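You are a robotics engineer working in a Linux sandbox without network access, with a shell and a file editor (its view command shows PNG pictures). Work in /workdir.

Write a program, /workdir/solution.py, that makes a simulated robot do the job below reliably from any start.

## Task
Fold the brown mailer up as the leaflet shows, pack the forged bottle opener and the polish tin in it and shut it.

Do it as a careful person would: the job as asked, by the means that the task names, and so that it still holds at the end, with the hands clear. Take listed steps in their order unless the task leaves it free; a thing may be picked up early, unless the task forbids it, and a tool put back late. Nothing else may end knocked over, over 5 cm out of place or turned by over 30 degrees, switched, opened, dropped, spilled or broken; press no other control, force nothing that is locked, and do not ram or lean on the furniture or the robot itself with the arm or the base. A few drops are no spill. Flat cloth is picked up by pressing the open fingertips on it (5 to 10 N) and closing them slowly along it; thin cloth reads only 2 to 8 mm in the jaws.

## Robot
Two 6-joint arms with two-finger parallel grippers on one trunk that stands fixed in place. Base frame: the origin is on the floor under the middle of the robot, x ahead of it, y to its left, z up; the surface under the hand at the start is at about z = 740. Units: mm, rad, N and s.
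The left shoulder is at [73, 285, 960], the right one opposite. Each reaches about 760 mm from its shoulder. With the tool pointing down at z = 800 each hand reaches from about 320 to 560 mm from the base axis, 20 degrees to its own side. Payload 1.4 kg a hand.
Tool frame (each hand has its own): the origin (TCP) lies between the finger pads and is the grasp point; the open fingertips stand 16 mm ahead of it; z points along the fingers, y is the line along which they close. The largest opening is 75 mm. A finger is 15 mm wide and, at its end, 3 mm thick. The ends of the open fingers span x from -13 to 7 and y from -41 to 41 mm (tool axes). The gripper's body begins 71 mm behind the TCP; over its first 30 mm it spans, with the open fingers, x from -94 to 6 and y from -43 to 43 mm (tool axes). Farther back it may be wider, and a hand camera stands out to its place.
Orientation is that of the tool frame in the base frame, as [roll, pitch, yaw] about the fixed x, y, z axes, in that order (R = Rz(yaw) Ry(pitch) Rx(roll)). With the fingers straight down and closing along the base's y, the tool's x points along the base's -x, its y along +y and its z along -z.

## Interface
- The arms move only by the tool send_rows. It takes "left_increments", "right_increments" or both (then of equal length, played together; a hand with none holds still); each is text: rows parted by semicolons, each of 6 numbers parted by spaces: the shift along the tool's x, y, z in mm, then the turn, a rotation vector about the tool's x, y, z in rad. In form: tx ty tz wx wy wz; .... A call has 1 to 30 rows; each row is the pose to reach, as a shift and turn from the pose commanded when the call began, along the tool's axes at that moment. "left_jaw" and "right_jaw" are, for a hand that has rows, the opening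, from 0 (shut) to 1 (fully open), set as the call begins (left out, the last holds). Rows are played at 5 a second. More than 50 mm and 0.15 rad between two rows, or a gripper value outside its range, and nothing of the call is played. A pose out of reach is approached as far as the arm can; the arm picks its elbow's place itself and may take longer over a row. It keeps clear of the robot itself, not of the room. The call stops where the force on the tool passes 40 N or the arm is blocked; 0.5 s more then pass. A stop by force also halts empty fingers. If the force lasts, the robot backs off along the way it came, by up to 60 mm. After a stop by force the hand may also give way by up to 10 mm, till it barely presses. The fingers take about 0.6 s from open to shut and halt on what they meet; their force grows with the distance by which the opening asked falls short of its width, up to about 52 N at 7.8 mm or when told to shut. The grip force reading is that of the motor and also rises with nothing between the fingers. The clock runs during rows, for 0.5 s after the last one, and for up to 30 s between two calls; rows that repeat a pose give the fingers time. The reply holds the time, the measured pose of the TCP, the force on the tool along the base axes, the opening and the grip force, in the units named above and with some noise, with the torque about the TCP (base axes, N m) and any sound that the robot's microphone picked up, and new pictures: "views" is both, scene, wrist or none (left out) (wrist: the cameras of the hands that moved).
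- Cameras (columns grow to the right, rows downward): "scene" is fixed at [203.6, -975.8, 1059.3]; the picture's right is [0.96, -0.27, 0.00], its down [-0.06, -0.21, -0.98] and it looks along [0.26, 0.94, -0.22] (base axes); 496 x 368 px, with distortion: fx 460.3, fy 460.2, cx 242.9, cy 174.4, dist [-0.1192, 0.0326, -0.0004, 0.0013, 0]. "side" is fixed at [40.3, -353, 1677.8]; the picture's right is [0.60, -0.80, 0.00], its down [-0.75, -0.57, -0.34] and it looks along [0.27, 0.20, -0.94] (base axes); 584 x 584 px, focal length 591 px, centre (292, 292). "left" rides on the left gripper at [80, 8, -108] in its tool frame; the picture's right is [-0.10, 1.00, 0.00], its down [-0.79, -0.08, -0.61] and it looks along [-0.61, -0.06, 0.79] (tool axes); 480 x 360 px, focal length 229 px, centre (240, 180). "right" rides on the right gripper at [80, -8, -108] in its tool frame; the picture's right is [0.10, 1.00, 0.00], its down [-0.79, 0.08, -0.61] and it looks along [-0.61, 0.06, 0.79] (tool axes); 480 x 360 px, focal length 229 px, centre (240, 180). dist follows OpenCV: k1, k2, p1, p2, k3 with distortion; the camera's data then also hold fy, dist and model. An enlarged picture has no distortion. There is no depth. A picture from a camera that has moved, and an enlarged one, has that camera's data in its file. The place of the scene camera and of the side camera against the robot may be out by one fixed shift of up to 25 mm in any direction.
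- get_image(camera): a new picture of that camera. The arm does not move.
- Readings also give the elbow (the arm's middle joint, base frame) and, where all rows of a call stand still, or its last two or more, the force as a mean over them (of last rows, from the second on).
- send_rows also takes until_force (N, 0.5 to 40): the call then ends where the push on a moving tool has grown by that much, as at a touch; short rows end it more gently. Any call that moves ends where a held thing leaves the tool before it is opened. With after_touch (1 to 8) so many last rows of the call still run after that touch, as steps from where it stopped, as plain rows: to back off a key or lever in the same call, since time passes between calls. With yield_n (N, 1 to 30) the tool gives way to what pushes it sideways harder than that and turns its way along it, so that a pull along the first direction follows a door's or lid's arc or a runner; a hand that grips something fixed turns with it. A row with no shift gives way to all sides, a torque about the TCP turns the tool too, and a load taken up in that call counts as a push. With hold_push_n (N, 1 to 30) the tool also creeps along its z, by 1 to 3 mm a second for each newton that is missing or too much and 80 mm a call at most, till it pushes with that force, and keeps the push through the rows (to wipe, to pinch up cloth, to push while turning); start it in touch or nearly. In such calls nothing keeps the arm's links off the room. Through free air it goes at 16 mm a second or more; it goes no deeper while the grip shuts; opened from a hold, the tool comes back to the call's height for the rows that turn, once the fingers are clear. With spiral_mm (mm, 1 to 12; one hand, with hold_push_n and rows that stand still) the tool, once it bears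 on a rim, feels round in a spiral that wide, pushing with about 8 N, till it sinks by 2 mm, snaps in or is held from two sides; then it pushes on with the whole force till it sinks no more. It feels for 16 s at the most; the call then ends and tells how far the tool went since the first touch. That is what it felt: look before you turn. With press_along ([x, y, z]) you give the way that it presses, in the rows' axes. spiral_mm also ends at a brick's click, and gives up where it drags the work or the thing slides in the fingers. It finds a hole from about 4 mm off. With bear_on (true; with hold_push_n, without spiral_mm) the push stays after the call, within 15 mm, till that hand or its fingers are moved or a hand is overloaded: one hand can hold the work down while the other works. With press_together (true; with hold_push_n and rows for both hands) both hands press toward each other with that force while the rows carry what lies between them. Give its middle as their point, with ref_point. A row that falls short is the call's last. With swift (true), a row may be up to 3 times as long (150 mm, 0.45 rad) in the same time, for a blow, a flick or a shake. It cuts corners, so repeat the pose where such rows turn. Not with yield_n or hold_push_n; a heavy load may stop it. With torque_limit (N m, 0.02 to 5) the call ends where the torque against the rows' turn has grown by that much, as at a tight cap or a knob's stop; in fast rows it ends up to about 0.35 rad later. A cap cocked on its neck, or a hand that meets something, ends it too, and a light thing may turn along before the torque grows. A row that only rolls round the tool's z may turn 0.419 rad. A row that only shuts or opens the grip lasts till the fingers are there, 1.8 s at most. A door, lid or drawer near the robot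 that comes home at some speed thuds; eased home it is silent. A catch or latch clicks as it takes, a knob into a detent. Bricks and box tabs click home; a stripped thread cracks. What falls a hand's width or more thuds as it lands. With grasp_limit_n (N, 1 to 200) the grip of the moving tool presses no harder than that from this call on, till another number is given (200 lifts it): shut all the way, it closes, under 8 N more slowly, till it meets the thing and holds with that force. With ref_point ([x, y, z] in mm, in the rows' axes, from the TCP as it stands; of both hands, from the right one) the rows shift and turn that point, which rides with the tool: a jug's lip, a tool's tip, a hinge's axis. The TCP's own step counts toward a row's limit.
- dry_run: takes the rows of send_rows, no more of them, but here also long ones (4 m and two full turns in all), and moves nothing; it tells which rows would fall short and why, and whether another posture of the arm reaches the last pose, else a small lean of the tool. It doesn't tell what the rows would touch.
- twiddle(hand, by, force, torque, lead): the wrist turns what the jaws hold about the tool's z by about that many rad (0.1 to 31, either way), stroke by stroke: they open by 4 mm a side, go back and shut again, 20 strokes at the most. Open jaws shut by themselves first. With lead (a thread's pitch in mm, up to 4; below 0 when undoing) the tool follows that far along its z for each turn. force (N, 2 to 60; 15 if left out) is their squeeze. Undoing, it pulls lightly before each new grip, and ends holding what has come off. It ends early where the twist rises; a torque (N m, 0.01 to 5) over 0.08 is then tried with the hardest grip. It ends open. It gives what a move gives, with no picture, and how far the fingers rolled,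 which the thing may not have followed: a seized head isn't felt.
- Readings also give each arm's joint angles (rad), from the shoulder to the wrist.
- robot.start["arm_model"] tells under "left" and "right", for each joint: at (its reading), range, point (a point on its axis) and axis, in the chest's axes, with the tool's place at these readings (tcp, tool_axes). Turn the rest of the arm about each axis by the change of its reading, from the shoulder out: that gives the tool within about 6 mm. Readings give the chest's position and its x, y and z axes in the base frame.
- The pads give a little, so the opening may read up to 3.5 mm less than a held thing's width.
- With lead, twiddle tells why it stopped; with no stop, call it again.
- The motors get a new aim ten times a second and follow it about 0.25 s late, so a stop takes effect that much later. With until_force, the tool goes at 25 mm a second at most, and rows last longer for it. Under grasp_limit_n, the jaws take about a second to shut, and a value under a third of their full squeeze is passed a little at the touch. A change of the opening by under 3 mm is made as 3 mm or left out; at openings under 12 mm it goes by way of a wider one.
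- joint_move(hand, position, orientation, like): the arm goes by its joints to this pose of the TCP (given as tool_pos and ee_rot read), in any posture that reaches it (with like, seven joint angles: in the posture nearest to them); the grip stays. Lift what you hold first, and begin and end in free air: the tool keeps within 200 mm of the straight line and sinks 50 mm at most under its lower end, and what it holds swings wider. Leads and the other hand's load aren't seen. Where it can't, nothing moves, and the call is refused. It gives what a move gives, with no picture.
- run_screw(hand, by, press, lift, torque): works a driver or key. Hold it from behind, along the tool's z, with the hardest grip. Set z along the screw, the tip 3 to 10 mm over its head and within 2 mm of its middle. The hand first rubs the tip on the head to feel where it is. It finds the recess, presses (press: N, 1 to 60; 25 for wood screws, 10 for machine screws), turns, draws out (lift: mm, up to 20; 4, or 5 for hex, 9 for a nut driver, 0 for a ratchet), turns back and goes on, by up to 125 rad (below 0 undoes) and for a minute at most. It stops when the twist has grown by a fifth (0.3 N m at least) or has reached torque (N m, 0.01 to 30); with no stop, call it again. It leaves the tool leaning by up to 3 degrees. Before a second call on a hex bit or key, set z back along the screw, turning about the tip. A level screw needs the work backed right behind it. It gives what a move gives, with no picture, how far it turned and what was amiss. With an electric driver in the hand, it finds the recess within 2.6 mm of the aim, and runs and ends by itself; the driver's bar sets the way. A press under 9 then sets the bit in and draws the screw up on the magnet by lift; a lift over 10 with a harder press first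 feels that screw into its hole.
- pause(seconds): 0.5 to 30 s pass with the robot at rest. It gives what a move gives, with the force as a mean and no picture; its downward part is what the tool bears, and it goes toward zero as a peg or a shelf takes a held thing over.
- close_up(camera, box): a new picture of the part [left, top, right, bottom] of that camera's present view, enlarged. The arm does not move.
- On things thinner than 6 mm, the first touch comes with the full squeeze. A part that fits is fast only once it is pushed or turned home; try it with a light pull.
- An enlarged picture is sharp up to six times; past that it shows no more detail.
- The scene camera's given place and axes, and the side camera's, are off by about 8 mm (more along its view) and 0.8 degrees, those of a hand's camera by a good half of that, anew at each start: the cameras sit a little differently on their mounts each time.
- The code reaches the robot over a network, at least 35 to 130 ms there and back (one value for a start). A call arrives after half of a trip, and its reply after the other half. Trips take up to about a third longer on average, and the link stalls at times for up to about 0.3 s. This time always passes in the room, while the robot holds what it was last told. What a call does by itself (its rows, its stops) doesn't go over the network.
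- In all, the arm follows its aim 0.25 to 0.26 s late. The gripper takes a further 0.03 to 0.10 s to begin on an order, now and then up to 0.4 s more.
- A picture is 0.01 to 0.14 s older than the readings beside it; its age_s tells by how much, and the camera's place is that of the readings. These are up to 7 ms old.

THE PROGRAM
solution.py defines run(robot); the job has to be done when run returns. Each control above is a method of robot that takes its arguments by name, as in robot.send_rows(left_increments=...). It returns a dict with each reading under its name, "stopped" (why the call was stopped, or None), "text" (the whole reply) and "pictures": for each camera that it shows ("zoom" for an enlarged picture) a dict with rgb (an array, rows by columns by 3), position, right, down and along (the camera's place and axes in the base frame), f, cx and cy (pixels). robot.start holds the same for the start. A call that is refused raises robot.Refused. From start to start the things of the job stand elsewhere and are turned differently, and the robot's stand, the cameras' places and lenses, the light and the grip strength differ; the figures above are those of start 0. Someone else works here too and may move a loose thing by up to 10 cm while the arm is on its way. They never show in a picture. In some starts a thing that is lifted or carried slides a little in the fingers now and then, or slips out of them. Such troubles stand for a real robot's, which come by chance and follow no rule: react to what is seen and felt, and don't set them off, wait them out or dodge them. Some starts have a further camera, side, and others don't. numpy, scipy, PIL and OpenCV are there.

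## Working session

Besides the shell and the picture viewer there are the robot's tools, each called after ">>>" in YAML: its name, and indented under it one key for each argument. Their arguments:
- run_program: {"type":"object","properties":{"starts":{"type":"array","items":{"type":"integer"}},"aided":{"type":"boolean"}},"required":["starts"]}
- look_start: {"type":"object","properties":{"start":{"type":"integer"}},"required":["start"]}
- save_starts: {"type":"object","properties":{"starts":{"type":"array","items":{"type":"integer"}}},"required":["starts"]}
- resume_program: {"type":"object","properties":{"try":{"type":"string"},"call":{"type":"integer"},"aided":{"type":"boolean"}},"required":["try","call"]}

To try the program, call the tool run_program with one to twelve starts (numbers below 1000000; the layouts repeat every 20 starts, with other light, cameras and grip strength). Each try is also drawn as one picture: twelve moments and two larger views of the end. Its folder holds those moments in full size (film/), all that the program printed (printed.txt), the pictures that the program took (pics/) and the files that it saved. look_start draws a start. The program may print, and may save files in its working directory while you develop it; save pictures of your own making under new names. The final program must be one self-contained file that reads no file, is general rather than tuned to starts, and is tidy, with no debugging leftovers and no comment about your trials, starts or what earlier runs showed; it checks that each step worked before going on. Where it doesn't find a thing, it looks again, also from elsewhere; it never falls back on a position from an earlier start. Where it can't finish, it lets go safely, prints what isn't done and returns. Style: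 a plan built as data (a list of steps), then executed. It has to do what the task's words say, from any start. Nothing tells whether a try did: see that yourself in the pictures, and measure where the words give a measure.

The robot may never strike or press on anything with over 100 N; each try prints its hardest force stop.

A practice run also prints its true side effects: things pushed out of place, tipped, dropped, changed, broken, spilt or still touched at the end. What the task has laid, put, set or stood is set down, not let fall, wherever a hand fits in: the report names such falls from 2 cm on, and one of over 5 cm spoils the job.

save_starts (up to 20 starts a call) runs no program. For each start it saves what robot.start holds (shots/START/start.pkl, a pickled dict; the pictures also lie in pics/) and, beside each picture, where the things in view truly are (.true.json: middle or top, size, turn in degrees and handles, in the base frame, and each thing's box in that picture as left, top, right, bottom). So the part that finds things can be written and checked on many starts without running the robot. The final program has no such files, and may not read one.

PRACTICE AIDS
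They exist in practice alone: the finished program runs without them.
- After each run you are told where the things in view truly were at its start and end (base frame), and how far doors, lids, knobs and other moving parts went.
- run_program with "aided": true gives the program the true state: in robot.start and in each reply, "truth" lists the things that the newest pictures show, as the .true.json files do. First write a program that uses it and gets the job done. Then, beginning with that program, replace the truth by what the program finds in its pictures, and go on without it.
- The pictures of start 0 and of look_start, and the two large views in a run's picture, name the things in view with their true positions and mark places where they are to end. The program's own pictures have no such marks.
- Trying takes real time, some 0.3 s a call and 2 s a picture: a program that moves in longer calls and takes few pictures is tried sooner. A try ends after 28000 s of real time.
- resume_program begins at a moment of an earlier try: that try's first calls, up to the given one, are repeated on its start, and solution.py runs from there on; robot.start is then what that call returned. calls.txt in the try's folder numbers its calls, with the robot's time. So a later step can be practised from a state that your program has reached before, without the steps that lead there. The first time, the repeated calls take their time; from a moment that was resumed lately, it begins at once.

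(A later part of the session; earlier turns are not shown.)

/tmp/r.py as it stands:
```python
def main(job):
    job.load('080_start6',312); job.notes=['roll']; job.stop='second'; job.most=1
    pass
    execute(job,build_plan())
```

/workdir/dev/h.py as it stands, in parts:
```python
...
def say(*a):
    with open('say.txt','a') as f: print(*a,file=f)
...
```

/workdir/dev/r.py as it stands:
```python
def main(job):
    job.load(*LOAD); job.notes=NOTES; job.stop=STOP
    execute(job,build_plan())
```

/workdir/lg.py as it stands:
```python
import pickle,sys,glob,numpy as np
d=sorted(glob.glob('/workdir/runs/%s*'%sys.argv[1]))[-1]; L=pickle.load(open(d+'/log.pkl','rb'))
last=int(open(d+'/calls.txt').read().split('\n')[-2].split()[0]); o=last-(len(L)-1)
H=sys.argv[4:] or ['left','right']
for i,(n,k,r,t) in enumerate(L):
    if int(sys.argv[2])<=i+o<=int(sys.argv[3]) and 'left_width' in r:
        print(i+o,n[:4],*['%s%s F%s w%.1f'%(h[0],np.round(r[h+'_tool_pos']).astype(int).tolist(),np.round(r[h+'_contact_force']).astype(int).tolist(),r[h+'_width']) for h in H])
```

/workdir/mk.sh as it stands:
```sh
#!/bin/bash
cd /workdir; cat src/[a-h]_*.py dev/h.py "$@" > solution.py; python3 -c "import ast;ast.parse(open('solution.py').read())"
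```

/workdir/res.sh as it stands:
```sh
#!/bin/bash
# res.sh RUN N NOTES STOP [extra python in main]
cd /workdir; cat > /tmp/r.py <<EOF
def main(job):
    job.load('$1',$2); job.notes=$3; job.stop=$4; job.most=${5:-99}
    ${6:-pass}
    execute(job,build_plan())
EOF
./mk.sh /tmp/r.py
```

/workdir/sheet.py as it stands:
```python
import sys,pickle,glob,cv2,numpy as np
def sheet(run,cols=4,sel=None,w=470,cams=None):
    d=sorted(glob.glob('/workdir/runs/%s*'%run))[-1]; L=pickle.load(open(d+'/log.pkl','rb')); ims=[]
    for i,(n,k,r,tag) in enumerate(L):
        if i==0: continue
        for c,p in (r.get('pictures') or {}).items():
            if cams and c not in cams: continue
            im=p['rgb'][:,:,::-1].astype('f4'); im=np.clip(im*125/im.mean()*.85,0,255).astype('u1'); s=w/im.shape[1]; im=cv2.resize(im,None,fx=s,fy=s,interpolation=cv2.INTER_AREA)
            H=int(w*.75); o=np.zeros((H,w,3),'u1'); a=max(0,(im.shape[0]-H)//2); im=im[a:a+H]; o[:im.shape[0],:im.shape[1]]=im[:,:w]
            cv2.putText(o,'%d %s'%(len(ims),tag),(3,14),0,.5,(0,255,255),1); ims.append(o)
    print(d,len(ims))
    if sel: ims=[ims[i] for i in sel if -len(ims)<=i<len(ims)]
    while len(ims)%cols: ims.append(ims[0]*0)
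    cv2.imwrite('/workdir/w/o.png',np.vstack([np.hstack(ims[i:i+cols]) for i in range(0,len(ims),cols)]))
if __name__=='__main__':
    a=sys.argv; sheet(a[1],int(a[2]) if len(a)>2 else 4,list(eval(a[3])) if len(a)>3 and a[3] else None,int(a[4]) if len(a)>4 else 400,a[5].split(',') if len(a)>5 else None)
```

>>> run_program:
  starts: [2,6,8,14,18,19]
  aided: true

```text
start 2: the program ran to its end; ended at 1080 s after 498 calls; force stops 4, the hardest at 52 N; side effects: none; picture: runs/082_start2/film.png
truly, at the start (base frame, mm): brown mailer middle [340.0, 3.0, 741.0], turned -109.0 degrees; forged bottle opener middle [543.0, -180.0, 750.0], turned -156.0 degrees; brown mailer inside top [344.0, 2.0, 743.0], turned -109.0 degrees; polish tin middle [529.0, 232.0, 750.0], turned 66.0 degrees; brown mailer right inner wall middle [281.0, -171.0, 741.0], turned to 0.0 degrees (shut 90.0, open 0.0); brown mailer right wall top middle [290.0, -143.0, 741.0], turned to 0.0 degrees (shut 90.0, open 0.0); brown mailer right back ear middle [379.0, -136.0, 741.0], turned to 0.0 degrees (shut 90.0, open 0.0); brown mailer left inner wall middle [400.0, 178.0, 741.0], turned to 0.0 degrees (shut 90.0, open 0.0); brown mailer right outer wall middle [300.0, -115.0, 741.0], turned to -0.0 degrees (shut 90.0, open 0.0); brown mailer right lid wing middle [463.0, -151.0, 741.0], turned to 0.0 degrees (shut 90.0, open 0.0); brown mailer left wall top middle [391.0, 150.0, 741.0], turned to 0.0 degrees (shut 90.0, open 0.0); brown mailer left front ear middle [302.0, 143.0, 741.0], turned to -0.0 degrees (shut 90.0, open 0.0); brown mailer right front ear middle [224.0, -83.0, 741.0], turned to -0.0 degrees (shut 90.0, open 0.0)
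truly, at the end (base frame, mm): brown mailer middle [479.0, -247.0, 741.0], turned -48.0 degrees; forged bottle opener middle [483.0, -225.0, 753.0], turned -48.0 degrees; brown mailer inside top [482.0, -244.0, 743.0], turned -48.0 degrees; polish tin middle [447.0, -255.0, 753.0], turned 126.0 degrees; brown mailer tuck flap middle [437.0, -285.0, 859.0], turned to 31.4 degrees (shut 90.0, open 0.0); brown mailer lid middle [487.0, -240.0, 826.0], turned to 53.9 degrees (shut 90.0, open 0.0); brown mailer front wall middle [438.0, -284.0, 768.0], turned to 90.6 degrees (shut 90.0, open 0.0); brown mailer left lid wing middle [420.0, -183.0, 811.0], turned to 89.7 degrees (shut 90.0, open 0.0); brown mailer left wall top middle [416.0, -176.0, 795.0], turned to 83.2 degrees (shut 90.0, open 0.0); brown mailer right lid wing middle [536.0, -312.0, 811.0], turned to 92.6 degrees (shut 90.0, open 0.0); brown mailer left front ear middle [392.0, -197.0, 766.0], turned to 89.5 degrees (shut 90.0, open 0.0); brown mailer right wall top middle [543.0, -317.0, 795.0], turned to 87.2 degrees (shut 90.0, open 0.0); brown mailer left inner wall middle [418.0, -179.0, 769.0], turned to 96.0 degrees (shut 90.0, open 0.0); brown mailer left outer wall middle [413.0, -173.0, 768.0], turned to 89.5 degrees (shut 90.0, open 0.0); brown mailer right front ear middle [520.0, -338.0, 766.0], turned to 89.5 degrees (shut 90.0, open 0.0); brown mailer right inner wall middle [541.0, -314.0, 769.0], turned to 92.0 degrees (shut 90.0, open 0.0)
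truly, parts that move: brown mailer right inner wall turns from 90 (shut) to 0 (open) degrees: 0 at the start, -0.2 to 109.1 on the way, 92 at the end; brown mailer right wall top turns from 90 (shut) to 0 (open) degrees: 0 at the start, -0.3 to 96.2 on the way, 87.2 at the end; brown mailer right back ear turns from 90 (shut) to 0 (open) degrees: 0 at the start, 0 to 155.8 on the way, 89.5 at the end; brown mailer left inner wall turns from 90 (shut) to 0 (open) degrees: 0 at the start, -0.6 to 111.4 on the way, 96 at the end; brown mailer right outer wall turns from 90 (shut) to 0 (open) degrees: -0 at the start, -0.1 to 90.5 on the way, 89.5 at the end; brown mailer right lid wing turns from 90 (shut) to 0 (open) degrees: 0 at the start, 0 to 156.4 on the way, 92.6 at the end; brown mailer left wall top turns from 90 (shut) to 0 (open) degrees: 0 at the start, -0.2 to 88.7 on the way, 83.2 at the end; brown mailer left front ear turns from 90 (shut) to 0 (open) degrees: -0 at the start, -4.8 to 159.7 on the way, 89.5 at the end

start 6: the program ran to its end; ended at 880 s after 376 calls; force stops 2, the hardest at 48 N; side effects: none; picture: runs/082_start6/film.png
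truly, at the start (base frame, mm): brown mailer middle [508.0, 122.0, 741.0], turned 79.0 degrees; forged bottle opener middle [523.0, -261.0, 750.0], turned -133.0 degrees; brown mailer inside top [504.0, 123.0, 743.0], turned 79.0 degrees; polish tin middle [617.0, 431.0, 750.0], turned -136.0 degrees; brown mailer right lid wing middle [366.0, 258.0, 741.0], turned to 0.0 degrees (shut 90.0, open 0.0); brown mailer right back ear middle [451.0, 255.0, 741.0], turned to 0.0 degrees (shut 90.0, open 0.0); brown mailer right inner wall middle [544.0, 303.0, 741.0], turned to 0.0 degrees (shut 90.0, open 0.0); brown mailer right wall top middle [538.0, 274.0, 741.0], turned to 0.0 degrees (shut 90.0, open 0.0)
truly, at the end (base frame, mm): brown mailer middle [391.0, -9.0, 741.0], turned -91.0 degrees; forged bottle opener middle [523.0, -261.0, 750.0], turned -133.0 degrees; brown mailer inside top [395.0, -9.0, 743.0], turned -91.0 degrees; polish tin middle [617.0, 431.0, 750.0], turned -136.0 degrees; brown mailer left inner wall middle [393.0, 100.0, 805.0], turned to 57.6 degrees (shut 90.0, open 0.0); brown mailer left wall top middle [393.0, 121.0, 787.0], turned to 35.8 degrees (shut 90.0, open 0.0); brown mailer right inner wall middle [387.0, -186.0, 761.0], turned to 29.8 degrees (shut 90.0, open 0.0); brown mailer right lid wing middle [522.0, -118.0, 818.0], turned to -0.3 degrees (shut 90.0, open 0.0); brown mailer right wall top middle [387.0, -164.0, 743.0], turned to 13.3 degrees (shut 90.0, open 0.0); brown mailer left lid wing middle [527.0, 94.0, 818.0], turned to 0.2 degrees (shut 90.0, open 0.0); brown mailer left outer wall middle [393.0, 105.0, 763.0], turned to 52.8 degrees (shut 90.0, open 0.0); brown mailer right back ear middle [445.0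, -105.0, 777.0], turned to 91.0 degrees (shut 90.0, open 0.0); brown mailer left back ear middle [450.0, 84.0, 777.0], turned to 90.4 degrees (shut 90.0, open 0.0); brown mailer right front ear middle [351.0, -101.0, 771.0], turned to 95.2 degrees (shut 90.0, open 0.0); brown mailer left front ear middle [355.0, 84.0, 771.0], turned to 95.3 degrees (shut 90.0, open 0.0); brown mailer right outer wall middle [388.0, -134.0, 742.0], turned to 0.4 degrees (shut 90.0, open 0.0)
truly, parts that move: brown mailer right lid wing turns from 90 (shut) to 0 (open) degrees: 0 at the start, -0.3 to 0.4 on the way, -0.3 at the end; brown mailer right back ear turns from 90 (shut) to 0 (open) degrees: 0 at the start, 0 to 153.4 on the way, 91 at the end; brown mailer right inner wall turns from 90 (shut) to 0 (open) degrees: 0 at the start, 0 to 64.1 on the way, 29.8 at the end; brown mailer right wall top turns from 90 (shut) to 0 (open) degrees: 0 at the start, -0.3 to 33.6 on the way, 13.3 at the end; brown mailer tuck flap turns from 90 (shut) to 0 (open) degrees: -0 at the start, -0 to 0.5 on the way, 0.2 at the end; brown mailer lid turns from 90 (shut) to 0 (open) degrees: -0 at the start, -2.4 to 0.2 on the way, -0.4 at the end; brown mailer back wall turns from 90 (shut) to 0 (open) degrees: -0 at the start, -0.1 to 88.6 on the way, 44.8 at the end; brown mailer left lid wing turns from 90 (shut) to 0 (open) degrees: 0 at the start, -0.1 to 0.4 on the way, 0.2 at the end

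start 8: the program ran to its end; ended at 279 s after 58 calls; force stops 0; side effects: none; picture: runs/082_start8/film.png
truly, at the start (base frame, mm): brown mailer middle [374.0, 99.0, 741.0], turned -58.0 degrees; forged bottle opener middle [540.0, -219.0, 750.0], turned 145.0 degrees; brown mailer inside top [378.0, 101.0, 743.0], turned -58.0 degrees; polish tin middle [710.0, 210.0, 750.0], turned 165.0 degrees; brown mailer left outer wall middle [307.0, 204.0, 741.0], turned to -0.0 degrees (shut 90.0, open 0.0); brown mailer left wall top middle [291.0, 229.0, 741.0], turned to 0.0 degrees (shut 90.0, open 0.0); brown mailer left back ear middle [379.0, 243.0, 741.0], turned to 0.0 degrees (shut 90.0, open 0.0); brown mailer left inner wall middle [276.0, 254.0, 741.0], turned to 0.0 degrees (shut 90.0, open 0.0); brown mailer left front ear middle [241.0, 156.0, 741.0], turned to -0.0 degrees (shut 90.0, open 0.0); brown mailer back wall middle [445.0, 143.0, 741.0], turned to -0.0 degrees (shut 90.0, open 0.0); brown mailer left lid wing middle [457.0, 277.0, 741.0], turned to 0.0 degrees (shut 90.0, open 0.0); brown mailer front wall middle [305.0, 54.0, 741.0], turned to 0.0 degrees (shut 90.0, open 0.0); brown mailer lid middle [513.0, 187.0, 741.0], turned to -0.0 degrees (shut 90.0, open 0.0); brown mailer right outer wall middle [441.0, -7.0, 741.0], turned to -0.0 degrees (shut 90.0, open 0.0); brown mailer right back ear middle [507.0, 41.0, 741.0], turned to 0.0 degrees (shut 90.0, open 0.0); brown mailer tuck flap middle [579.0, 228.0, 741.0], turned to -0.0 degrees (shut 90.0, open 0.0)
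truly, at the end (base frame, mm): brown mailer middle [374.0, 99.0, 741.0], turned -58.0 degrees; forged bottle opener middle [392.0, -375.0, 750.0], turned 149.0 degrees; brown mailer inside top [378.0, 101.0, 743.0], turned -58.0 degrees; polish tin middle [710.0, 210.0, 750.0], turned 165.0 degrees; brown mailer left lid wing middle [457.0, 277.0, 741.0], turned to 0.0 degrees (shut 90.0, open 0.0); brown mailer left back ear middle [379.0, 243.0, 741.0], turned to 0.0 degrees (shut 90.0, open 0.0); brown mailer lid middle [513.0, 187.0, 741.0], turned to -0.0 degrees (shut 90.0, open 0.0); brown mailer back wall middle [445.0, 143.0, 741.0], turned to -0.0 degrees (shut 90.0, open 0.0); brown mailer tuck flap middle [579.0, 228.0, 741.0], turned to -0.0 degrees (shut 90.0, open 0.0); brown mailer left outer wall middle [307.0, 204.0, 741.0], turned to -0.0 degrees (shut 90.0, open 0.0); brown mailer left wall top middle [291.0, 229.0, 741.0], turned to 0.0 degrees (shut 90.0, open 0.0); brown mailer left inner wall middle [276.0, 254.0, 741.0], turned to 0.0 degrees (shut 90.0, open 0.0); brown mailer right lid wing middle [571.0, 98.0, 741.0], turned to 0.0 degrees (shut 90.0, open 0.0); brown mailer left front ear middle [241.0, 156.0, 741.0], turned to -0.0 degrees (shut 90.0, open 0.0); brown mailer right back ear middle [507.0, 41.0, 741.0], turned to 0.0 degrees (shut 90.0, open 0.0); brown mailer front wall middle [305.0, 54.0, 741.0], turned to 0.0 degrees (shut 90.0, open 0.0)
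truly, parts that move: brown mailer left outer wall turns from 90 (shut) to 0 (open) degrees: -0 at the start, -0 to -0 on the way, -0 at the end; brown mailer left wall top turns from 90 (shut) to 0 (open) degrees: 0 at the start, 0 to 0 on the way, 0 at the end; brown mailer left back ear turns from 90 (shut) to 0 (open) degrees: 0 at the start, 0 to 0 on the way, 0 at the end; brown mailer left inner wall turns from 90 (shut) to 0 (open) degrees: 0 at the start, 0 to 0 on the way, 0 at the end; brown mailer left front ear turns from 90 (shut) to 0 (open) degrees: -0 at the start, -0 to -0 on the way, -0 at the end; brown mailer back wall turns from 90 (shut) to 0 (open) degrees: -0 at the start, -0 to -0 on the way, -0 at the end; brown mailer left lid wing turns from 90 (shut) to 0 (open) degrees: 0 at the start, 0 to 0 on the way, 0 at the end; brown mailer front wall turns from 90 (shut) to 0 (open) degrees: 0 at the start, 0 to 0 on the way, 0 at the end

start 14: the program ran to its end; ended at 829 s after 351 calls; force stops 1, the hardest at 40 N; side effects: none; picture: runs/082_start14/film.png
truly, at the start (base frame, mm): brown mailer middle [334.0, -61.0, 741.0], turned -73.0 degrees; forged bottle opener middle [376.0, -364.0, 750.0], turned -136.0 degrees; brown mailer inside top [337.0, -60.0, 743.0], turned -73.0 degrees; polish tin middle [304.0, 308.0, 750.0], turned 63.0 degrees; brown mailer right wall top middle [380.0, -209.0, 741.0], turned to 0.0 degrees (shut 90.0, open 0.0); brown mailer right front ear middle [291.0, -199.0, 741.0], turned to -0.0 degrees (shut 90.0, open 0.0); brown mailer left inner wall middle [278.0, 115.0, 741.0], turned to 0.0 degrees (shut 90.0, open 0.0); brown mailer left wall top middle [287.0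, 87.0, 741.0], turned to 0.0 degrees (shut 90.0, open 0.0); brown mailer right outer wall middle [371.0, -180.0, 741.0], turned to -0.0 degrees (shut 90.0, open 0.0); brown mailer right inner wall middle [389.0, -237.0, 741.0], turned to 0.0 degrees (shut 90.0, open 0.0); brown mailer left outer wall middle [296.0, 58.0, 741.0], turned to -0.0 degrees (shut 90.0, open 0.0); brown mailer left back ear middle [376.0, 78.0, 741.0], turned to 0.0 degrees (shut 90.0, open 0.0); brown mailer right back ear middle [447.0, -151.0, 741.0], turned to 0.0 degrees (shut 90.0, open 0.0); brown mailer left front ear middle [220.0, 29.0, 741.0], turned to -0.0 degrees (shut 90.0, open 0.0); brown mailer left lid wing middle [460.0, 90.0, 741.0], turned to 0.0 degrees (shut 90.0, open 0.0); brown mailer front wall middle [255.0, -86.0, 741.0], turned to 0.0 degrees (shut 90.0, open 0.0)
truly, at the end (base frame, mm): brown mailer middle [397.0, -15.0, 741.0], turned -93.0 degrees; forged bottle opener middle [376.0, -364.0, 750.0], turned -136.0 degrees; brown mailer inside top [401.0, -16.0, 743.0], turned -93.0 degrees; polish tin middle [304.0, 308.0, 750.0], turned 63.0 degrees; brown mailer right inner wall middle [390.0, -161.0, 789.0], turned to 40.1 degrees (shut 90.0, open 0.0); brown mailer right lid wing middle [452.0, -124.0, 851.0], turned to 0.2 degrees (shut 90.0, open 0.0); brown mailer left lid wing middle [462.0, 88.0, 851.0], turned to 0.2 degrees (shut 90.0, open 0.0); brown mailer right wall top middle [390.0, -166.0, 760.0], turned to 46.0 degrees (shut 90.0, open 0.0); brown mailer left wall top middle [402.0, 80.0, 795.0], turned to 85.9 degrees (shut 90.0, open 0.0); brown mailer left front ear middle [371.0, 81.0, 766.0], turned to 89.5 degrees (shut 90.0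, open 0.0); brown mailer right front ear middle [362.0, -109.0, 766.0], turned to 90.0 degrees (shut 90.0, open 0.0); brown mailer left outer wall middle [402.0, 83.0, 768.0], turned to 89.5 degrees (shut 90.0, open 0.0); brown mailer right outer wall middle [391.0, -139.0, 749.0], turned to 17.2 degrees (shut 90.0, open 0.0); brown mailer left inner wall middle [401.0, 76.0, 769.0], turned to 93.3 degrees (shut 90.0, open 0.0); brown mailer right back ear middle [425.0, -111.0, 767.0], turned to 91.7 degrees (shut 90.0, open 0.0); brown mailer left back ear middle [434.0, 78.0, 767.0], turned to 89.5 degrees (shut 90.0, open 0.0)
truly, parts that move: brown mailer right wall top turns from 90 (shut) to 0 (open) degrees: 0 at the start, -0.4 to 98.5 on the way, 46 at the end; brown mailer right front ear turns from 90 (shut) to 0 (open) degrees: -0 at the start, -4.8 to 159.5 on the way, 90 at the end; brown mailer left inner wall turns from 90 (shut) to 0 (open) degrees: 0 at the start, -0.6 to 111.4 on the way, 93.3 at the end; brown mailer left wall top turns from 90 (shut) to 0 (open) degrees: 0 at the start, -0.2 to 87.3 on the way, 85.9 at the end; brown mailer right outer wall turns from 90 (shut) to 0 (open) degrees: -0 at the start, -0.1 to 90.5 on the way, 17.2 at the end; brown mailer right inner wall turns from 90 (shut) to 0 (open) degrees: 0 at the start, -0.5 to 81 on the way, 40.1 at the end; brown mailer left outer wall turns from 90 (shut) to 0 (open) degrees: -0 at the start, -0.1 to 90.6 on the way, 89.5 at the end; brown mailer left back ear turns from 90 (shut) to 0 (open) degrees: 0 at the start, 0 to 156.6 on the way, 89.5 at the end

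start 18: the program ran to its end; ended at 87 s after 41 calls; force stops 0; side effects: none; picture: runs/082_start18/film.png
truly, at the start (base frame, mm): brown mailer middle [315.0, 104.0, 741.0], turned -107.0 degrees; forged bottle opener middle [204.0, -232.0, 750.0], turned -86.0 degrees; brown mailer inside top [319.0, 103.0, 743.0], turned -107.0 degrees; polish tin middle [509.0, 340.0, 750.0], turned -7.0 degrees; brown mailer right back ear middle [359.0, -34.0, 741.0], turned to 0.0 degrees (shut 90.0, open 0.0); brown mailer right inner wall middle [262.0, -72.0, 741.0], turned to 0.0 degrees (shut 90.0, open 0.0); brown mailer right wall top middle [270.0, -44.0, 741.0], turned to 0.0 degrees (shut 90.0, open 0.0); brown mailer right outer wall middle [279.0, -16.0, 741.0], turned to -0.0 degrees (shut 90.0, open 0.0); brown mailer right lid wing middle [443.0, -46.0, 741.0], turned to 0.0 degrees (shut 90.0, open 0.0); brown mailer right front ear middle [202.0, 13.0, 741.0], turned to -0.0 degrees (shut 90.0, open 0.0); brown mailer back wall middle [395.0, 80.0, 741.0], turned to -0.0 degrees (shut 90.0, open 0.0); brown mailer lid middle [473.0, 56.0, 741.0], turned to -0.0 degrees (shut 90.0, open 0.0); brown mailer front wall middle [236.0, 128.0, 741.0], turned to 0.0 degrees (shut 90.0, open 0.0); brown mailer tuck flap middle [547.0, 34.0, 741.0], turned to -0.0 degrees (shut 90.0, open 0.0); brown mailer left back ear middle [428.0, 195.0, 741.0], turned to 0.0 degrees (shut 90.0, open 0.0); brown mailer left lid wing middle [505.0, 158.0, 741.0], turned to 0.0 degrees (shut 90.0, open 0.0)
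truly, at the end (base frame, mm): brown mailer middle [315.0, 104.0, 741.0], turned -107.0 degrees; forged bottle opener middle [204.0, -232.0, 750.0], turned -86.0 degrees; brown mailer inside top [319.0, 103.0, 743.0], turned -107.0 degrees; polish tin middle [509.0, 340.0, 750.0], turned -7.0 degrees; brown mailer left front ear middle [271.0, 242.0, 741.0], turned to -0.0 degrees (shut 90.0, open 0.0); brown mailer left inner wall middle [368.0, 280.0, 741.0], turned to 0.0 degrees (shut 90.0, open 0.0); brown mailer left wall top middle [360.0, 252.0, 741.0], turned to 0.0 degrees (shut 90.0, open 0.0); brown mailer left outer wall middle [351.0, 224.0, 741.0], turned to -0.0 degrees (shut 90.0, open 0.0); brown mailer left back ear middle [428.0, 195.0, 741.0], turned to 0.0 degrees (shut 90.0, open 0.0); brown mailer front wall middle [236.0, 128.0, 741.0], turned to 0.0 degrees (shut 90.0, open 0.0); brown mailer back wall middle [395.0, 80.0, 741.0], turned to -0.0 degrees (shut 90.0, open 0.0); brown mailer left lid wing middle [505.0, 158.0, 741.0], turned to 0.0 degrees (shut 90.0, open 0.0); brown mailer right inner wall middle [262.0, -72.0, 741.0], turned to 0.0 degrees (shut 90.0, open 0.0); brown mailer right wall top middle [270.0, -44.0, 741.0], turned to 0.0 degrees (shut 90.0, open 0.0); brown mailer lid middle [473.0, 56.0, 741.0], turned to -0.0 degrees (shut 90.0, open 0.0); brown mailer right front ear middle [202.0, 13.0, 741.0], turned to -0.0 degrees (shut 90.0, open 0.0)
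truly, parts that move: brown mailer right back ear turns from 90 (shut) to 0 (open) degrees: 0 at the start, 0 to 0 on the way, 0 at the end; brown mailer right inner wall turns from 90 (shut) to 0 (open) degrees: 0 at the start, 0 to 0 on the way, 0 at the end; brown mailer right wall top turns from 90 (shut) to 0 (open) degrees: 0 at the start, 0 to 0 on the way, 0 at the end; brown mailer right outer wall turns from 90 (shut) to 0 (open) degrees: -0 at the start, -0 to -0 on the way, -0 at the end; brown mailer right lid wing turns from 90 (shut) to 0 (open) degrees: 0 at the start, 0 to 0 on the way, 0 at the end; brown mailer right front ear turns from 90 (shut) to 0 (open) degrees: -0 at the start, -0 to -0 on the way, -0 at the end; brown mailer back wall turns from 90 (shut) to 0 (open) degrees: -0 at the start, -0 to -0 on the way, -0 at the end; brown mailer lid turns from 90 (shut) to 0 (open) degrees: -0 at the start, -0 to -0 on the way, -0 at the end

start 19: the program ran to its end; ended at 420 s after 213 calls; force stops 0; side effects: none; picture: runs/082_start19/film.png
truly, at the start (base frame, mm): brown mailer middle [286.0, -60.0, 741.0], turned -116.0 degrees; forged bottle opener middle [241.0, -283.0, 750.0], turned 164.0 degrees; brown mailer inside top [289.0, -61.0, 743.0], turned -116.0 degrees; polish tin middle [398.0, 396.0, 750.0], turned 135.0 degrees; brown mailer left inner wall middle [366.0, 106.0, 741.0], turned to 0.0 degrees (shut 90.0, open 0.0); brown mailer right back ear middle [307.0, -203.0, 741.0], turned to 0.0 degrees (shut 90.0, open 0.0); brown mailer back wall middle [360.0, -96.0, 741.0], turned to -0.0 degrees (shut 90.0, open 0.0); brown mailer right lid wing middle [388.0, -227.0, 741.0], turned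 to 0.0 degrees (shut 90.0, open 0.0); brown mailer lid middle [434.0, -131.0, 741.0], turned to -0.0 degrees (shut 90.0, open 0.0); brown mailer left wall top middle [353.0, 80.0, 741.0], turned to 0.0 degrees (shut 90.0, open 0.0); brown mailer left outer wall middle [340.0, 53.0, 741.0], turned to 0.0 degrees (shut 90.0, open 0.0); brown mailer left front ear middle [264.0, 84.0, 741.0], turned to -0.0 degrees (shut 90.0, open 0.0); brown mailer right outer wall middle [231.0, -172.0, 741.0], turned to -0.0 degrees (shut 90.0, open 0.0); brown mailer tuck flap middle [504.0, -165.0, 741.0], turned to -0.0 degrees (shut 90.0, open 0.0); brown mailer right wall top middle [218.0, -199.0, 741.0], turned to 0.0 degrees (shut 90.0, open 0.0); brown mailer left back ear middle [411.0, 13.0, 741.0], turned to 0.0 degrees (shut 90.0, open 0.0)
truly, at the end (base frame, mm): brown mailer middle [286.0, -60.0, 741.0], turned -116.0 degrees; forged bottle opener middle [391.0, -372.0, 750.0], turned 162.0 degrees; brown mailer inside top [289.0, -61.0, 743.0], turned -116.0 degrees; polish tin middle [398.0, 396.0, 750.0], turned 135.0 degrees; brown mailer right inner wall middle [205.0, -225.0, 742.0], turned to 0.0 degrees (shut 90.0, open 0.0); brown mailer right wall top middle [218.0, -199.0, 742.0], turned to 0.0 degrees (shut 90.0, open 0.0); brown mailer right back ear middle [307.0, -203.0, 741.0], turned to 0.0 degrees (shut 90.0, open 0.0); brown mailer left front ear middle [264.0, 84.0, 741.0], turned to -0.0 degrees (shut 90.0, open 0.0); brown mailer right outer wall middle [231.0, -172.0, 742.0], turned to 0.0 degrees (shut 90.0, open 0.0); brown mailer left inner wall middle [366.0, 106.0, 741.0], turned to -0.0 degrees (shut 90.0, open 0.0); brown mailer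 right lid wing middle [388.0, -227.0, 741.0], turned to 0.0 degrees (shut 90.0, open 0.0); brown mailer left wall top middle [353.0, 80.0, 741.0], turned to -0.0 degrees (shut 90.0, open 0.0); brown mailer left outer wall middle [340.0, 53.0, 741.0], turned to 0.0 degrees (shut 90.0, open 0.0); brown mailer right front ear middle [160.0, -132.0, 741.0], turned to -0.0 degrees (shut 90.0, open 0.0); brown mailer front wall middle [211.0, -23.0, 741.0], turned to 0.0 degrees (shut 90.0, open 0.0); brown mailer back wall middle [360.0, -96.0, 741.0], turned to -0.0 degrees (shut 90.0, open 0.0)
truly, parts that move: brown mailer left inner wall turns from 90 (shut) to 0 (open) degrees: 0 at the start, 0 to 0 on the way, -0 at the end; brown mailer right back ear turns from 90 (shut) to 0 (open) degrees: 0 at the start, 0 to 0 on the way, 0 at the end; brown mailer back wall turns from 90 (shut) to 0 (open) degrees: -0 at the start, -0 to -0 on the way, -0 at the end; brown mailer right lid wing turns from 90 (shut) to 0 (open) degrees: 0 at the start, 0 to 0 on the way, 0 at the end; brown mailer lid turns from 90 (shut) to 0 (open) degrees: -0 at the start, -0 to -0 on the way, -0 at the end; brown mailer left wall top turns from 90 (shut) to 0 (open) degrees: 0 at the start, 0 to 0 on the way, -0 at the end; brown mailer left outer wall turns from 90 (shut) to 0 (open) degrees: 0 at the start, 0 to 0 on the way, 0 at the end; brown mailer left front ear turns from 90 (shut) to 0 (open) degrees: -0 at the start, -0 to -0 on the way, -0 at the end
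```

```bash
cd /workdir; cat > all.sh <<'EOF'
#!/bin/bash
# brief digest of every try of a run
cd /workdir; for d in runs/${1}*; do echo "== $d"; grep -v "^   " $d/say.txt | grep -Ev "^OK .*#0 |heard: click" | sed -E 's/[LR]front ear (89|90), //g;s/[LR]back ear (89|90),? ?//g;s/[LR]outer (89|90), //g;s/[LR]inner 9[0-9], //g;s/[LR]rim (8[0-9]|9[0-3]),? ?//g;s/ err \[[^]]*\]//;s/hand out of reach, approached as far as the arm can//g;s/the force on the tool passed its limit at//;s/\(the readings are[^[]*//;s/ t=[0-9]+//;s/\. +/ /g;s/  +/ /g' | grep -v '^ !!' | awk '{k=$1$2$3; if($1=="NOT"&&k==last&&n++>1)next; if($1=="TROUBLE"){t=$2$3$5$6$7; if(t==lt&&m++>0)next; if(t!=lt)m=0; lt=t} if($1=="NOT"){if(k!=last)n=0;last=k} print}' | cut -c1-${2:-170}; tail -3 $d/printed.txt; done
EOF
./all.sh 082
```

```text
== runs/082_start14
 TROUBLE bring_home 15 stopped in row 3 (right hand): 40 N ['bring_home:1404', 'drag_blank:1442']
NOT bring_home #0 n=24 0.88 [321 -56 -74.]
OK bring_home #1 n=35 0.89 [306 -11 -86.]
NOT roll_second_side #0 n=287 0.68 [385 -15 -92.] Router 51/51 Rrim 42/51 Rinner 51/43
NOT roll_second_side #1 n=307 0.72 [385 -14 -92.] Rback ear 84/92 Router 25/23 Rrim 20/50 Rinner 70/43
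NOT roll_second_side #2 n=327 0.76 [386 -15 -93.] Router 20/18 Rrim 26/46 Rinner 61/40
NOT roll_second_side #3 n=347 0.77 [387 -15 -93.] Router 21/17 Rrim 13/46 Rinner 72/40
FAILED could not roll the right wall in
real 837 s [397, -15, 741] -93 0 | back 88, front 91, Rback ear 92, Rinner 40, Router 17, Rrim 46
== runs/082_start18
 TROUBLE park o 13 the opener cannot be taken where it lies []
NOT park o #0 n=17 opener [ 200 -235 -84.] true [204.0, -232.0, 750.0] -86.0 0
 TROUBLE park o 17 the opener cannot be taken where it lies []
NOT park o #1 n=21 opener [ 200 -235 -84.] true [204.0, -232.0, 750.0] -86.0 0
NOT park o #2 n=25 opener [ 200 -235 -84.] true [204.0, -232.0, 750.0] -86.0 0
FAILED could not put the opener aside
real 82 s [315, 104, 741] -107 0 | 
== runs/082_start19
NOT park o #0 n=30
 TROUBLE bring_home 35 right : row 13 (row 13: the arm would meet the robot's body ['bring_home:1404', 'drag_blank:1438']
NOT bring_home #0 n=44 0.84 [ 283 -58 -116.]
 TROUBLE bring_home 46 right : row 7 (row 7: the arm would meet the robot's body; ['bring_home:1404', 'drag_blank:1438']
NOT bring_home #1 n=55 0.84 [ 283 -58 -116.]
 TROUBLE bring_home 57 right : row 7 (row 7: the arm would meet the robot's body; ['bring_home:1404', 'drag_blank:1438']
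NOT bring_home #2 n=66 0.85 [ 284 -58 -116.]
 TROUBLE bring_home 68 right : row 7 (row 7: the arm would meet the robot's body; ['bring_home:1404', 'drag_blank:1438']
NOT bring_home #3 n=77 0.84 [ 283 -58 -116.]
 TROUBLE bring_home 79 right : row 7 (row 7: the arm would meet the robot's body; ['bring_home:1404', 'drag_blank:1438']
NOT bring_home #4 n=88 0.84 [ 284 -58 -116.] Rfront ear 6/-0
 TROUBLE bring_home 90 right : row 7 (row 7: the arm would meet the robot's body; ['bring_home:1404', 'drag_blank:1438']
NOT bring_home #5 n=99 0.84 [ 284 -58 -116.]
 TROUBLE bring_home 101 right : row 7 (row 7: the arm would meet the robot's body; ['bring_home:1404', 'drag_blank:1438']
NOT bring_home #6 n=110 0.84 [ 283 -58 -116.]
 TROUBLE bring_home 112 right : row 7 (row 7: the arm would meet the robot's body; ['bring_home:1404', 'drag_blank:1438']
NOT bring_home #7 n=121 0.83 [ 284 -57 -116.]
 TROUBLE bring_home 123 right : row 7 (row 7: the arm would meet the robot's body; ['bring_home:1404', 'drag_blank:1438']
NOT bring_home #8 n=132 0.84 [ 284 -58 -116.]
 TROUBLE bring_home 134 right : row 7 (row 7: the arm would meet the robot's body; ['bring_home:1404', 'drag_blank:1438']
NOT bring_home #9 n=143 0.84 [ 283 -58 -116.]
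 TROUBLE bring_home 145 right : row 7 (row 7: the arm would meet the robot's body; ['bring_home:1404', 'drag_blank:1438']
NOT bring_home #10 n=154 0.83 [ 284 -57 -116.]
 TROUBLE bring_home 156 right : row 7 (row 7: the arm would meet the robot's body; ['bring_home:1404', 'drag_blank:1438']
NOT bring_home #11 n=165 0.83 [ 284 -57 -116.]
 TROUBLE bring_home 167 right : row 7 (row 7: the arm would meet the robot's body; ['bring_home:1404', 'drag_blank:1438']
NOT bring_home #12 n=176 0.84 [ 284 -58 -116.] Rfront ear 7/-0
 TROUBLE bring_home 178 right : row 7 (row 7: the arm would meet the robot's body; ['bring_home:1404', 'drag_blank:1438']
NOT bring_home #13 n=187 0.84 [ 284 -58 -116.]
 TROUBLE bring_home 189 right : row 7 (row 7: the arm would meet the robot's body; ['bring_home:1404', 'drag_blank:1438']
NOT bring_home #14 n=198 0.83 [ 284 -57 -116.]
 TROUBLE bring_home 200 right : row 7 (row 7: the arm would meet the robot's body; ['bring_home:1404', 'drag_blank:1438']
NOT bring_home #15 n=209 0.84 [ 284 -58 -116.]
FAILED could not draw the mailer to its working place
real 309 s [286, -60, 741] -116 0 | 
== runs/082_start2
 in tray []
 in tray []
NOT shut #0 n=390 0.86 [367 -18 -92.] lid 55/53 tuck 49/51 Rinner 98/91
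 TROUBLE bring_home 392 stopped in row 5 (left hand): 52 N ['bring_home:1407', 'move:976']
NOT bring_home #0 n=399 0.89 [370 -38 -89.] Rinner 98/91
 TROUBLE bring_home 401 stopped in row 6 (left hand): 44 N ['bring_home:1407', 'move:976']
NOT bring_home #1 n=408 0.81 [386 -84 -84.] Rinner 98/92
 TROUBLE bring_home 411 stopped in row 1 (left hand): 40 N ['bring_home:1408', 'move:976']
NOT bring_home #2 n=418 0.71 [ 415 -141 -73.] Rinner 98/92
 TROUBLE bring_home 422 the left hand has missed the card []
NOT bring_home #3 n=429 0.84 [ 448 -202 -62.] Rinner 98/92
 TROUBLE bring_home 432 stopped in row 1 (left hand): 40 N ['bring_home:1408', 'move:976']
NOT bring_home #4 n=439 0.84 [ 477 -243 -48.] Rwing 116/93 Rinner 98/92
 TROUBLE bring_home 439 the left hand does not reach [ 395 -237 839.] ['bring_home:1406']
NOT bring_home #5 n=444 0.84 [ 477 -243 -48.] Rwing 116/93 Rinner 98/92
 TROUBLE bring_home 444 the left hand does not reach [ 395 -237 839.] ['bring_home:1406']
NOT bring_home #6 n=449 0.83 [ 477 -243 -48.] Rwing 116/93 Rinner 98/92
 TROUBLE bring_home 449 the left hand does not reach [ 395 -237 839.] ['bring_home:1406']
NOT bring_home #7 n=454 0.82 [ 476 -242 -48.] Rwing 129/93 Rinner 98/92
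 TROUBLE bring_home 454 the left hand does not reach [ 395 -236 839.] ['bring_home:1406']
NOT bring_home #8 n=459 0.82 [ 476 -243 -48.] Rwing 129/93 Rinner 98/92
 TROUBLE bring_home 459 the left hand does not reach [ 395 -236 839.] ['bring_home:1406']
NOT bring_home #9 n=464 0.83 [ 477 -243 -48.] Rwing 129/93 Rinner 98/92
 TROUBLE bring_home 464 the left hand does not reach [ 396 -236 839.] ['bring_home:1406']
NOT bring_home #10 n=469 0.84 [ 478 -243 -48.] Rwing 129/93 Rinner 98/92
 TROUBLE bring_home 469 the left hand does not reach [ 396 -236 839.] ['bring_home:1406']
NOT bring_home #11 n=474 0.84 [ 477 -244 -48.] Rwing 129/93 Rinner 98/92
 TROUBLE bring_home 474 the left hand does not reach [ 395 -237 839.] ['bring_home:1406']
NOT bring_home #12 n=479 0.84 [ 477 -244 -48.] Rwing 129/93 Rinner 98/92
 TROUBLE bring_home 479 the left hand does not reach [ 395 -237 839.] ['bring_home:1406']
NOT bring_home #13 n=484 0.83 [ 477 -243 -48.] Rwing 129/93 Rinner 98/92
 TROUBLE bring_home 484 the left hand does not reach [ 395 -236 839.] ['bring_home:1406']
NOT bring_home #14 n=489 0.81 [ 477 -243 -48.] Rwing 129/93 Rinner 98/92
 TROUBLE bring_home 489 the left hand does not reach [ 395 -237 839.] ['bring_home:1406']
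NOT bring_home #15 n=494 0.81 [ 476 -243 -48.] Rwing 129/93 Rinner 98/92
FAILED could not draw the mailer to its working place
real 1017 s [479, -247, 741] -48 0 | front 91, Lwing 90, lid 54, Rwing 93, tuck 31
== runs/082_start6
NOT bring_home #0 n=23 0.91 [436 -45 38.]
NOT bring_home #1 n=36 0.91 [365 -70 -5.]
NOT bring_home #2 n=49 0.91 [326 -53 -48.]
OK bring_home #3 n=62 0.89 [308 -10 -87.]
NOT roll_first_side #0 n=290 0.71 [365 -13 -90.] back 40/40 Louter 50/51 Lrim 55/36 Linner 47/67 Rinner 23/30
NOT roll_first_side #1 n=320 0.77 [388 -4 -91.] back 83/83 Louter 88/90 /73 Linner 38/106
 TROUBLE roll_first_side 332 stopped in row 3 (left hand): 45 N ['roll_first_side:1690', 'roll:1661', 'move:976']
NOT roll_first_side #2 n=341 0.73 [396 -11 -90.] back 46/45 Louter 53/53 Lrim 42/42 Linner 60/60
 TROUBLE roll_first_side 351 stopped in row 4 (left hand): 48 N ['roll_first_side:1690', 'roll:1656', 'move:976']
NOT roll_first_side #3 n=362 0.66 [385 -32 -91.] back 47/46 Louter 54/53 Lrim 19/36 Linner 76/58
FAILED could not roll the left wall in
real 885 s [391, -9, 741] -91 0 | back 45, front 79, Lfront ear 95, Linner 58, Louter 53, Lrim 36, Rback ear 91, Rfront ear 95, Rinner 30, Rrim 13
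== runs/082_start8
NOT park o #0 n=25
 TROUBLE park t 30 the tin cannot be taken where it lies []
NOT park t #0 n=34 tin [717 208 -31.] true [710.0, 210.0, 750.0] 165.0 0
 TROUBLE park t 34 the tin cannot be taken where it lies []
NOT park t #1 n=38 tin [717 208 -31.] true [710.0, 210.0, 750.0] 165.0 0
NOT park t #2 n=42 tin [717 208 -31.] true [710.0, 210.0, 750.0] 165.0 0
FAILED could not put the tin aside
real 343 s [374, 99, 741] -58 0 | 
```

```bash
cd /workdir && grep -E "front_ear r|roll_first_side #0|wing r" runs/082_start{14,6,2}/say.txt | cut -c1-150; grep -E "crease_rim" runs/082_start{14,6,2}/say.txt | cut -c1-170;  python3 lg.py 082_start14 273 285 right; python3 lg.py 082_start6 276 286 left
```

```text
runs/082_start14/say.txt:OK  crease_front_ear r #0 n=238 t=583 0.76 [383. -13. -91.] err [ 0.8 -0.4  0.1] Rfront ear 96/95
runs/082_start14/say.txt:OK  roll_first_side #0 n=265 t=641 0.76 [384. -13. -92.] err [ 0.8 -0.1  0. ]
runs/082_start6/say.txt:OK  crease_front_ear r #0 n=265 t=627 0.82 [378. -13. -92.] err [0.1 0.4 0.2] Rfront ear 96/95
runs/082_start6/say.txt:NOT roll_first_side #0 n=290 t=689 0.71 [365. -13. -90.] err [0.7 1.4 0.1] back 40/40 Louter 50/51 Lrim 55/36 Linner 47/67 Rin
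runs/082_start2/say.txt:OK  crease_front_ear r #0 n=239 t=581 0.79 [377. -10. -91.] err [-1.8 -1.5 -0.1] Rfront ear 95/95
runs/082_start2/say.txt:OK  roll_first_side #0 n=266 t=640 0.79 [378. -10. -91.] err [-0.3 -1.3 -0.3]
runs/082_start2/say.txt:OK  crease_wing r #0 n=351 t=819 0.85 [379.  -9. -91.] err [-0.3 -0.  -0.1] lid -1/-1 tuck -1/nan Rwing 89/93 Rrim 82/88 Rinne
runs/082_start14/say.txt:OK  crease_rim l #0 n=77 t=180 0.88 [306. -14. -85.] err [ 1.2 -0.7  0.1] Lrim 15/17 Linner 23/24
runs/082_start14/say.txt:OK  crease_rim r #0 n=109 t=250 0.88 [302. -13. -86.] err [ 1.3 -0.2  0.2] Rrim 17/21 Rinner 22/22
runs/082_start6/say.txt:OK  crease_rim l #0 n=104 t=225 0.88 [302.  -8. -86.] err [0.9 0.5 0.3] Lrim 21/22 Linner 19/20
runs/082_start6/say.txt:OK  crease_rim r #0 n=136 t=295 0.87 [301.  -8. -86.] err [1.5 1.  0.2] Rrim 19/14 Rinner 24/30
runs/082_start2/say.txt:OK  crease_rim l #0 n=78 t=178 0.87 [314.   2. -94.] err [-0.  -0.9 -0.5] Lrim 19/19 Linner 21/24
runs/082_start2/say.txt:OK  crease_rim r #0 n=110 t=248 0.87 [313.   3. -94.] err [ 0.1 -0.7 -0.4] Rrim 21/19 Rinner 19/22
273 send r[376, -86, 841] F[-2, -3, 2] w0.0
274 send r[377, -96, 838] F[2, 2, 2] w41.4
275 send r[376, -90, 809] F[2, 0, 3] w41.8
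276 send r[374, -84, 796] F[-2, -3, 3] w30.6
277 send r[374, -89, 790] F[0, -1, 4] w21.2
278 send r[375, -92, 791] F[0, -2, 1] w16.6
279 send r[375, -94, 789] F[-3, -1, 18] w17.3
280 send r[375, -95, 779] F[-2, -1, 20] w18.7
281 send r[378, -94, 785] F[0, 1, 0] w29.5
282 send r[349, -96, 838] F[2, 1, -2] w29.5
283 send r[336, -250, 963] F[3, -1, 1] w74.9
284 send r[336, -250, 963] F[1, 0, 1] w74.9
285 send r[336, -250, 963] F[1, 0, 1] w74.9
276 send l[367, 62, 794] F[-1, 1, 2] w30.1
277 send l[365, 58, 792] F[1, 2, 5] w30.4
278 send l[365, 63, 787] F[-1, 3, 8] w20.9
279 send l[367, 69, 788] F[2, 4, 3] w8.3
280 send l[367, 71, 784] F[-1, 0, 17] w9.0
281 send l[367, 71, 775] F[-2, 0, 15] w9.2
282 send l[365, 68, 780] F[0, -1, -1] w30.1
283 send l[339, 72, 834] F[-2, 1, 0] w30.1
284 send l[327, 221, 961] F[3, 0, 2] w74.3
285 send l[327, 220, 960] F[0, 0, 0] w74.3
286 send l[327, 220, 960] F[0, 1, 0] w74.3
```

```bash
cd /workdir && cat > rl.sh <<'EOF'
#!/bin/bash
cd /workdir; for d in runs/${1}*; do sed -E 's/[LR]front ear (89|90),? ?//g;s/[LR]back ear (89|90),? ?//g;s/ err \[[^]]*\]//;s/the force on the tool passed its limit at//;s/\(the readings are[^[]*//;s/\[ +/[/g;s/  +/ /g' $d/say.txt | sed -E "${2:-s/x/x/}" | cut -c1-220; tail -3 $d/printed.txt; done
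EOF
chmod +x rl.sh; ./res.sh 082_start6 265 "['roll']" "'second'" 1
```

```text
(no output)
```

>>> resume_program:
  try: "082_start6"
  call: 265
  aided: true

```text
start 6: the program ran to its end; ended at 676 s after 25 calls; force stops 1, the hardest at 51 N; side effects: none; picture: runs/083_start6/film.png
truly, at the start (base frame, mm): brown mailer middle [508.0, 122.0, 741.0], turned 79.0 degrees; forged bottle opener middle [523.0, -261.0, 750.0], turned -133.0 degrees; brown mailer inside top [504.0, 123.0, 743.0], turned 79.0 degrees; polish tin middle [617.0, 431.0, 750.0], turned -136.0 degrees; brown mailer right lid wing middle [366.0, 258.0, 741.0], turned to 0.0 degrees (shut 90.0, open 0.0); brown mailer right back ear middle [451.0, 255.0, 741.0], turned to 0.0 degrees (shut 90.0, open 0.0); brown mailer right inner wall middle [544.0, 303.0, 741.0], turned to 0.0 degrees (shut 90.0, open 0.0); brown mailer right wall top middle [538.0, 274.0, 741.0], turned to 0.0 degrees (shut 90.0, open 0.0)
truly, at the end (base frame, mm): brown mailer middle [356.0, -27.0, 741.0], turned -88.0 degrees; forged bottle opener middle [523.0, -261.0, 750.0], turned -133.0 degrees; brown mailer inside top [360.0, -27.0, 743.0], turned -88.0 degrees; polish tin middle [617.0, 431.0, 750.0], turned -136.0 degrees; brown mailer left inner wall middle [352.0, 92.0, 813.0], turned to 18.4 degrees (shut 90.0, open 0.0); brown mailer left wall top middle [352.0, 104.0, 786.0], turned to 47.1 degrees (shut 90.0, open 0.0); brown mailer right front ear middle [322.0, -121.0, 771.0], turned to 95.4 degrees (shut 90.0, open 0.0); brown mailer left front ear middle [316.0, 64.0, 771.0], turned to 95.4 degrees (shut 90.0, open 0.0); brown mailer right inner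 wall middle [362.0, -204.0, 762.0], turned to 29.9 degrees (shut 90.0, open 0.0); brown mailer left outer wall middle [352.0, 88.0, 762.0], turned to 51.4 degrees (shut 90.0, open 0.0); brown mailer right wall top middle [362.0, -182.0, 743.0], turned to 13.4 degrees (shut 90.0, open 0.0); brown mailer right outer wall middle [361.0, -152.0, 742.0], turned to 0.5 degrees (shut 90.0, open 0.0); brown mailer left back ear middle [412.0, 68.0, 777.0], turned to 93.9 degrees (shut 90.0, open 0.0); brown mailer right back ear middle [418.0, -119.0, 777.0], turned to 91.0 degrees (shut 90.0, open 0.0); brown mailer front wall middle [295.0, -29.0, 767.0], turned to 79.2 degrees (shut 90.0, open 0.0); brown mailer left lid wing middle [491.0, 84.0, 814.0], turned to 0.2 degrees (shut 90.0, open 0.0)
truly, parts that move: brown mailer right lid wing turns from 90 (shut) to 0 (open) degrees: 0 at the start, 0 to 0.4 on the way, 0.2 at the end; brown mailer right back ear turns from 90 (shut) to 0 (open) degrees: 0 at the start, 0 to 153.4 on the way, 91 at the end; brown mailer right inner wall turns from 90 (shut) to 0 (open) degrees: 0 at the start, 0 to 64.1 on the way, 29.9 at the end; brown mailer right wall top turns from 90 (shut) to 0 (open) degrees: 0 at the start, -0.3 to 33.6 on the way, 13.4 at the end; brown mailer tuck flap turns from 90 (shut) to 0 (open) degrees: -0 at the start, -0 to 0.5 on the way, 0.3 at the end; brown mailer lid turns from 90 (shut) to 0 (open) degrees: -0 at the start, -0.7 to 0.2 on the way, -0.7 at the end; brown mailer back wall turns from 90 (shut) to 0 (open) degrees: -0 at the start, -0.1 to 82.7 on the way, 41.8 at the end; brown mailer left lid wing turns from 90 (shut) to 0 (open) degrees: 0 at the start, -0.1 to 0.4 on the way,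 0.2 at the end
```

```bash
cd /workdir && ./rl.sh 083 's/, R(front|back|inner|rim)[^,]*//g'; python3 sheet.py 083 4 'range(2,6)' 360 zoom
```

```text
 held l[-225 -63 206][1 0 -1]75 r[80 33 33][4 -17 -4]2 [374, -13, 746] -89 2 | back 83, front 85, Lfront ear 95, Router 3
 80 l[-96 -8 78][4 1 -2]0 r[78 32 32][4 -18 -2]2 [370, -13, 748] -88 4 | Lback ear 93, Lfront ear 96, Linner 20, Louter 91, Lrim 28, Router 4
 over l[-110 -6 59][7 8 -26]41 r[83 32 32][3 -18 -3]2 [367, -19, 741] -86 0 | back 83, front 87, Lback ear 102, Lfront ear 120, Linner 13, Louter 92, Lrim 83
 !! 279 stopped in row 3 (left hand): 51 N (the readings []
 TROUBLE roll_first_side 279 stopped in row 3 (left hand): 51 N ['roll_first_side:1690', 'roll:1661', 'move:976']
 failed l[-106 -6 59][0 0 1]31 r[89 26 26][0 1 -1]2 [367, -19, 742] -86 0 | back 83, front 87, Lback ear 99, Lfront ear 105, Linner 15, Louter 91, Lrim 83
NOT roll_first_side #0 n=290 t=676 0.71 [355. -22. -87.] back 42/42 Louter 52/51 Lrim 10/47 Linner 59/18 Rinner 23/30
STOPPED
real 80 s [356, -27, 741] -88 0 | back 42, front 79, Lback ear 94, Lfront ear 95, Linner 18, Louter 51, Lrim 47
/workdir/runs/083_start6 4
```

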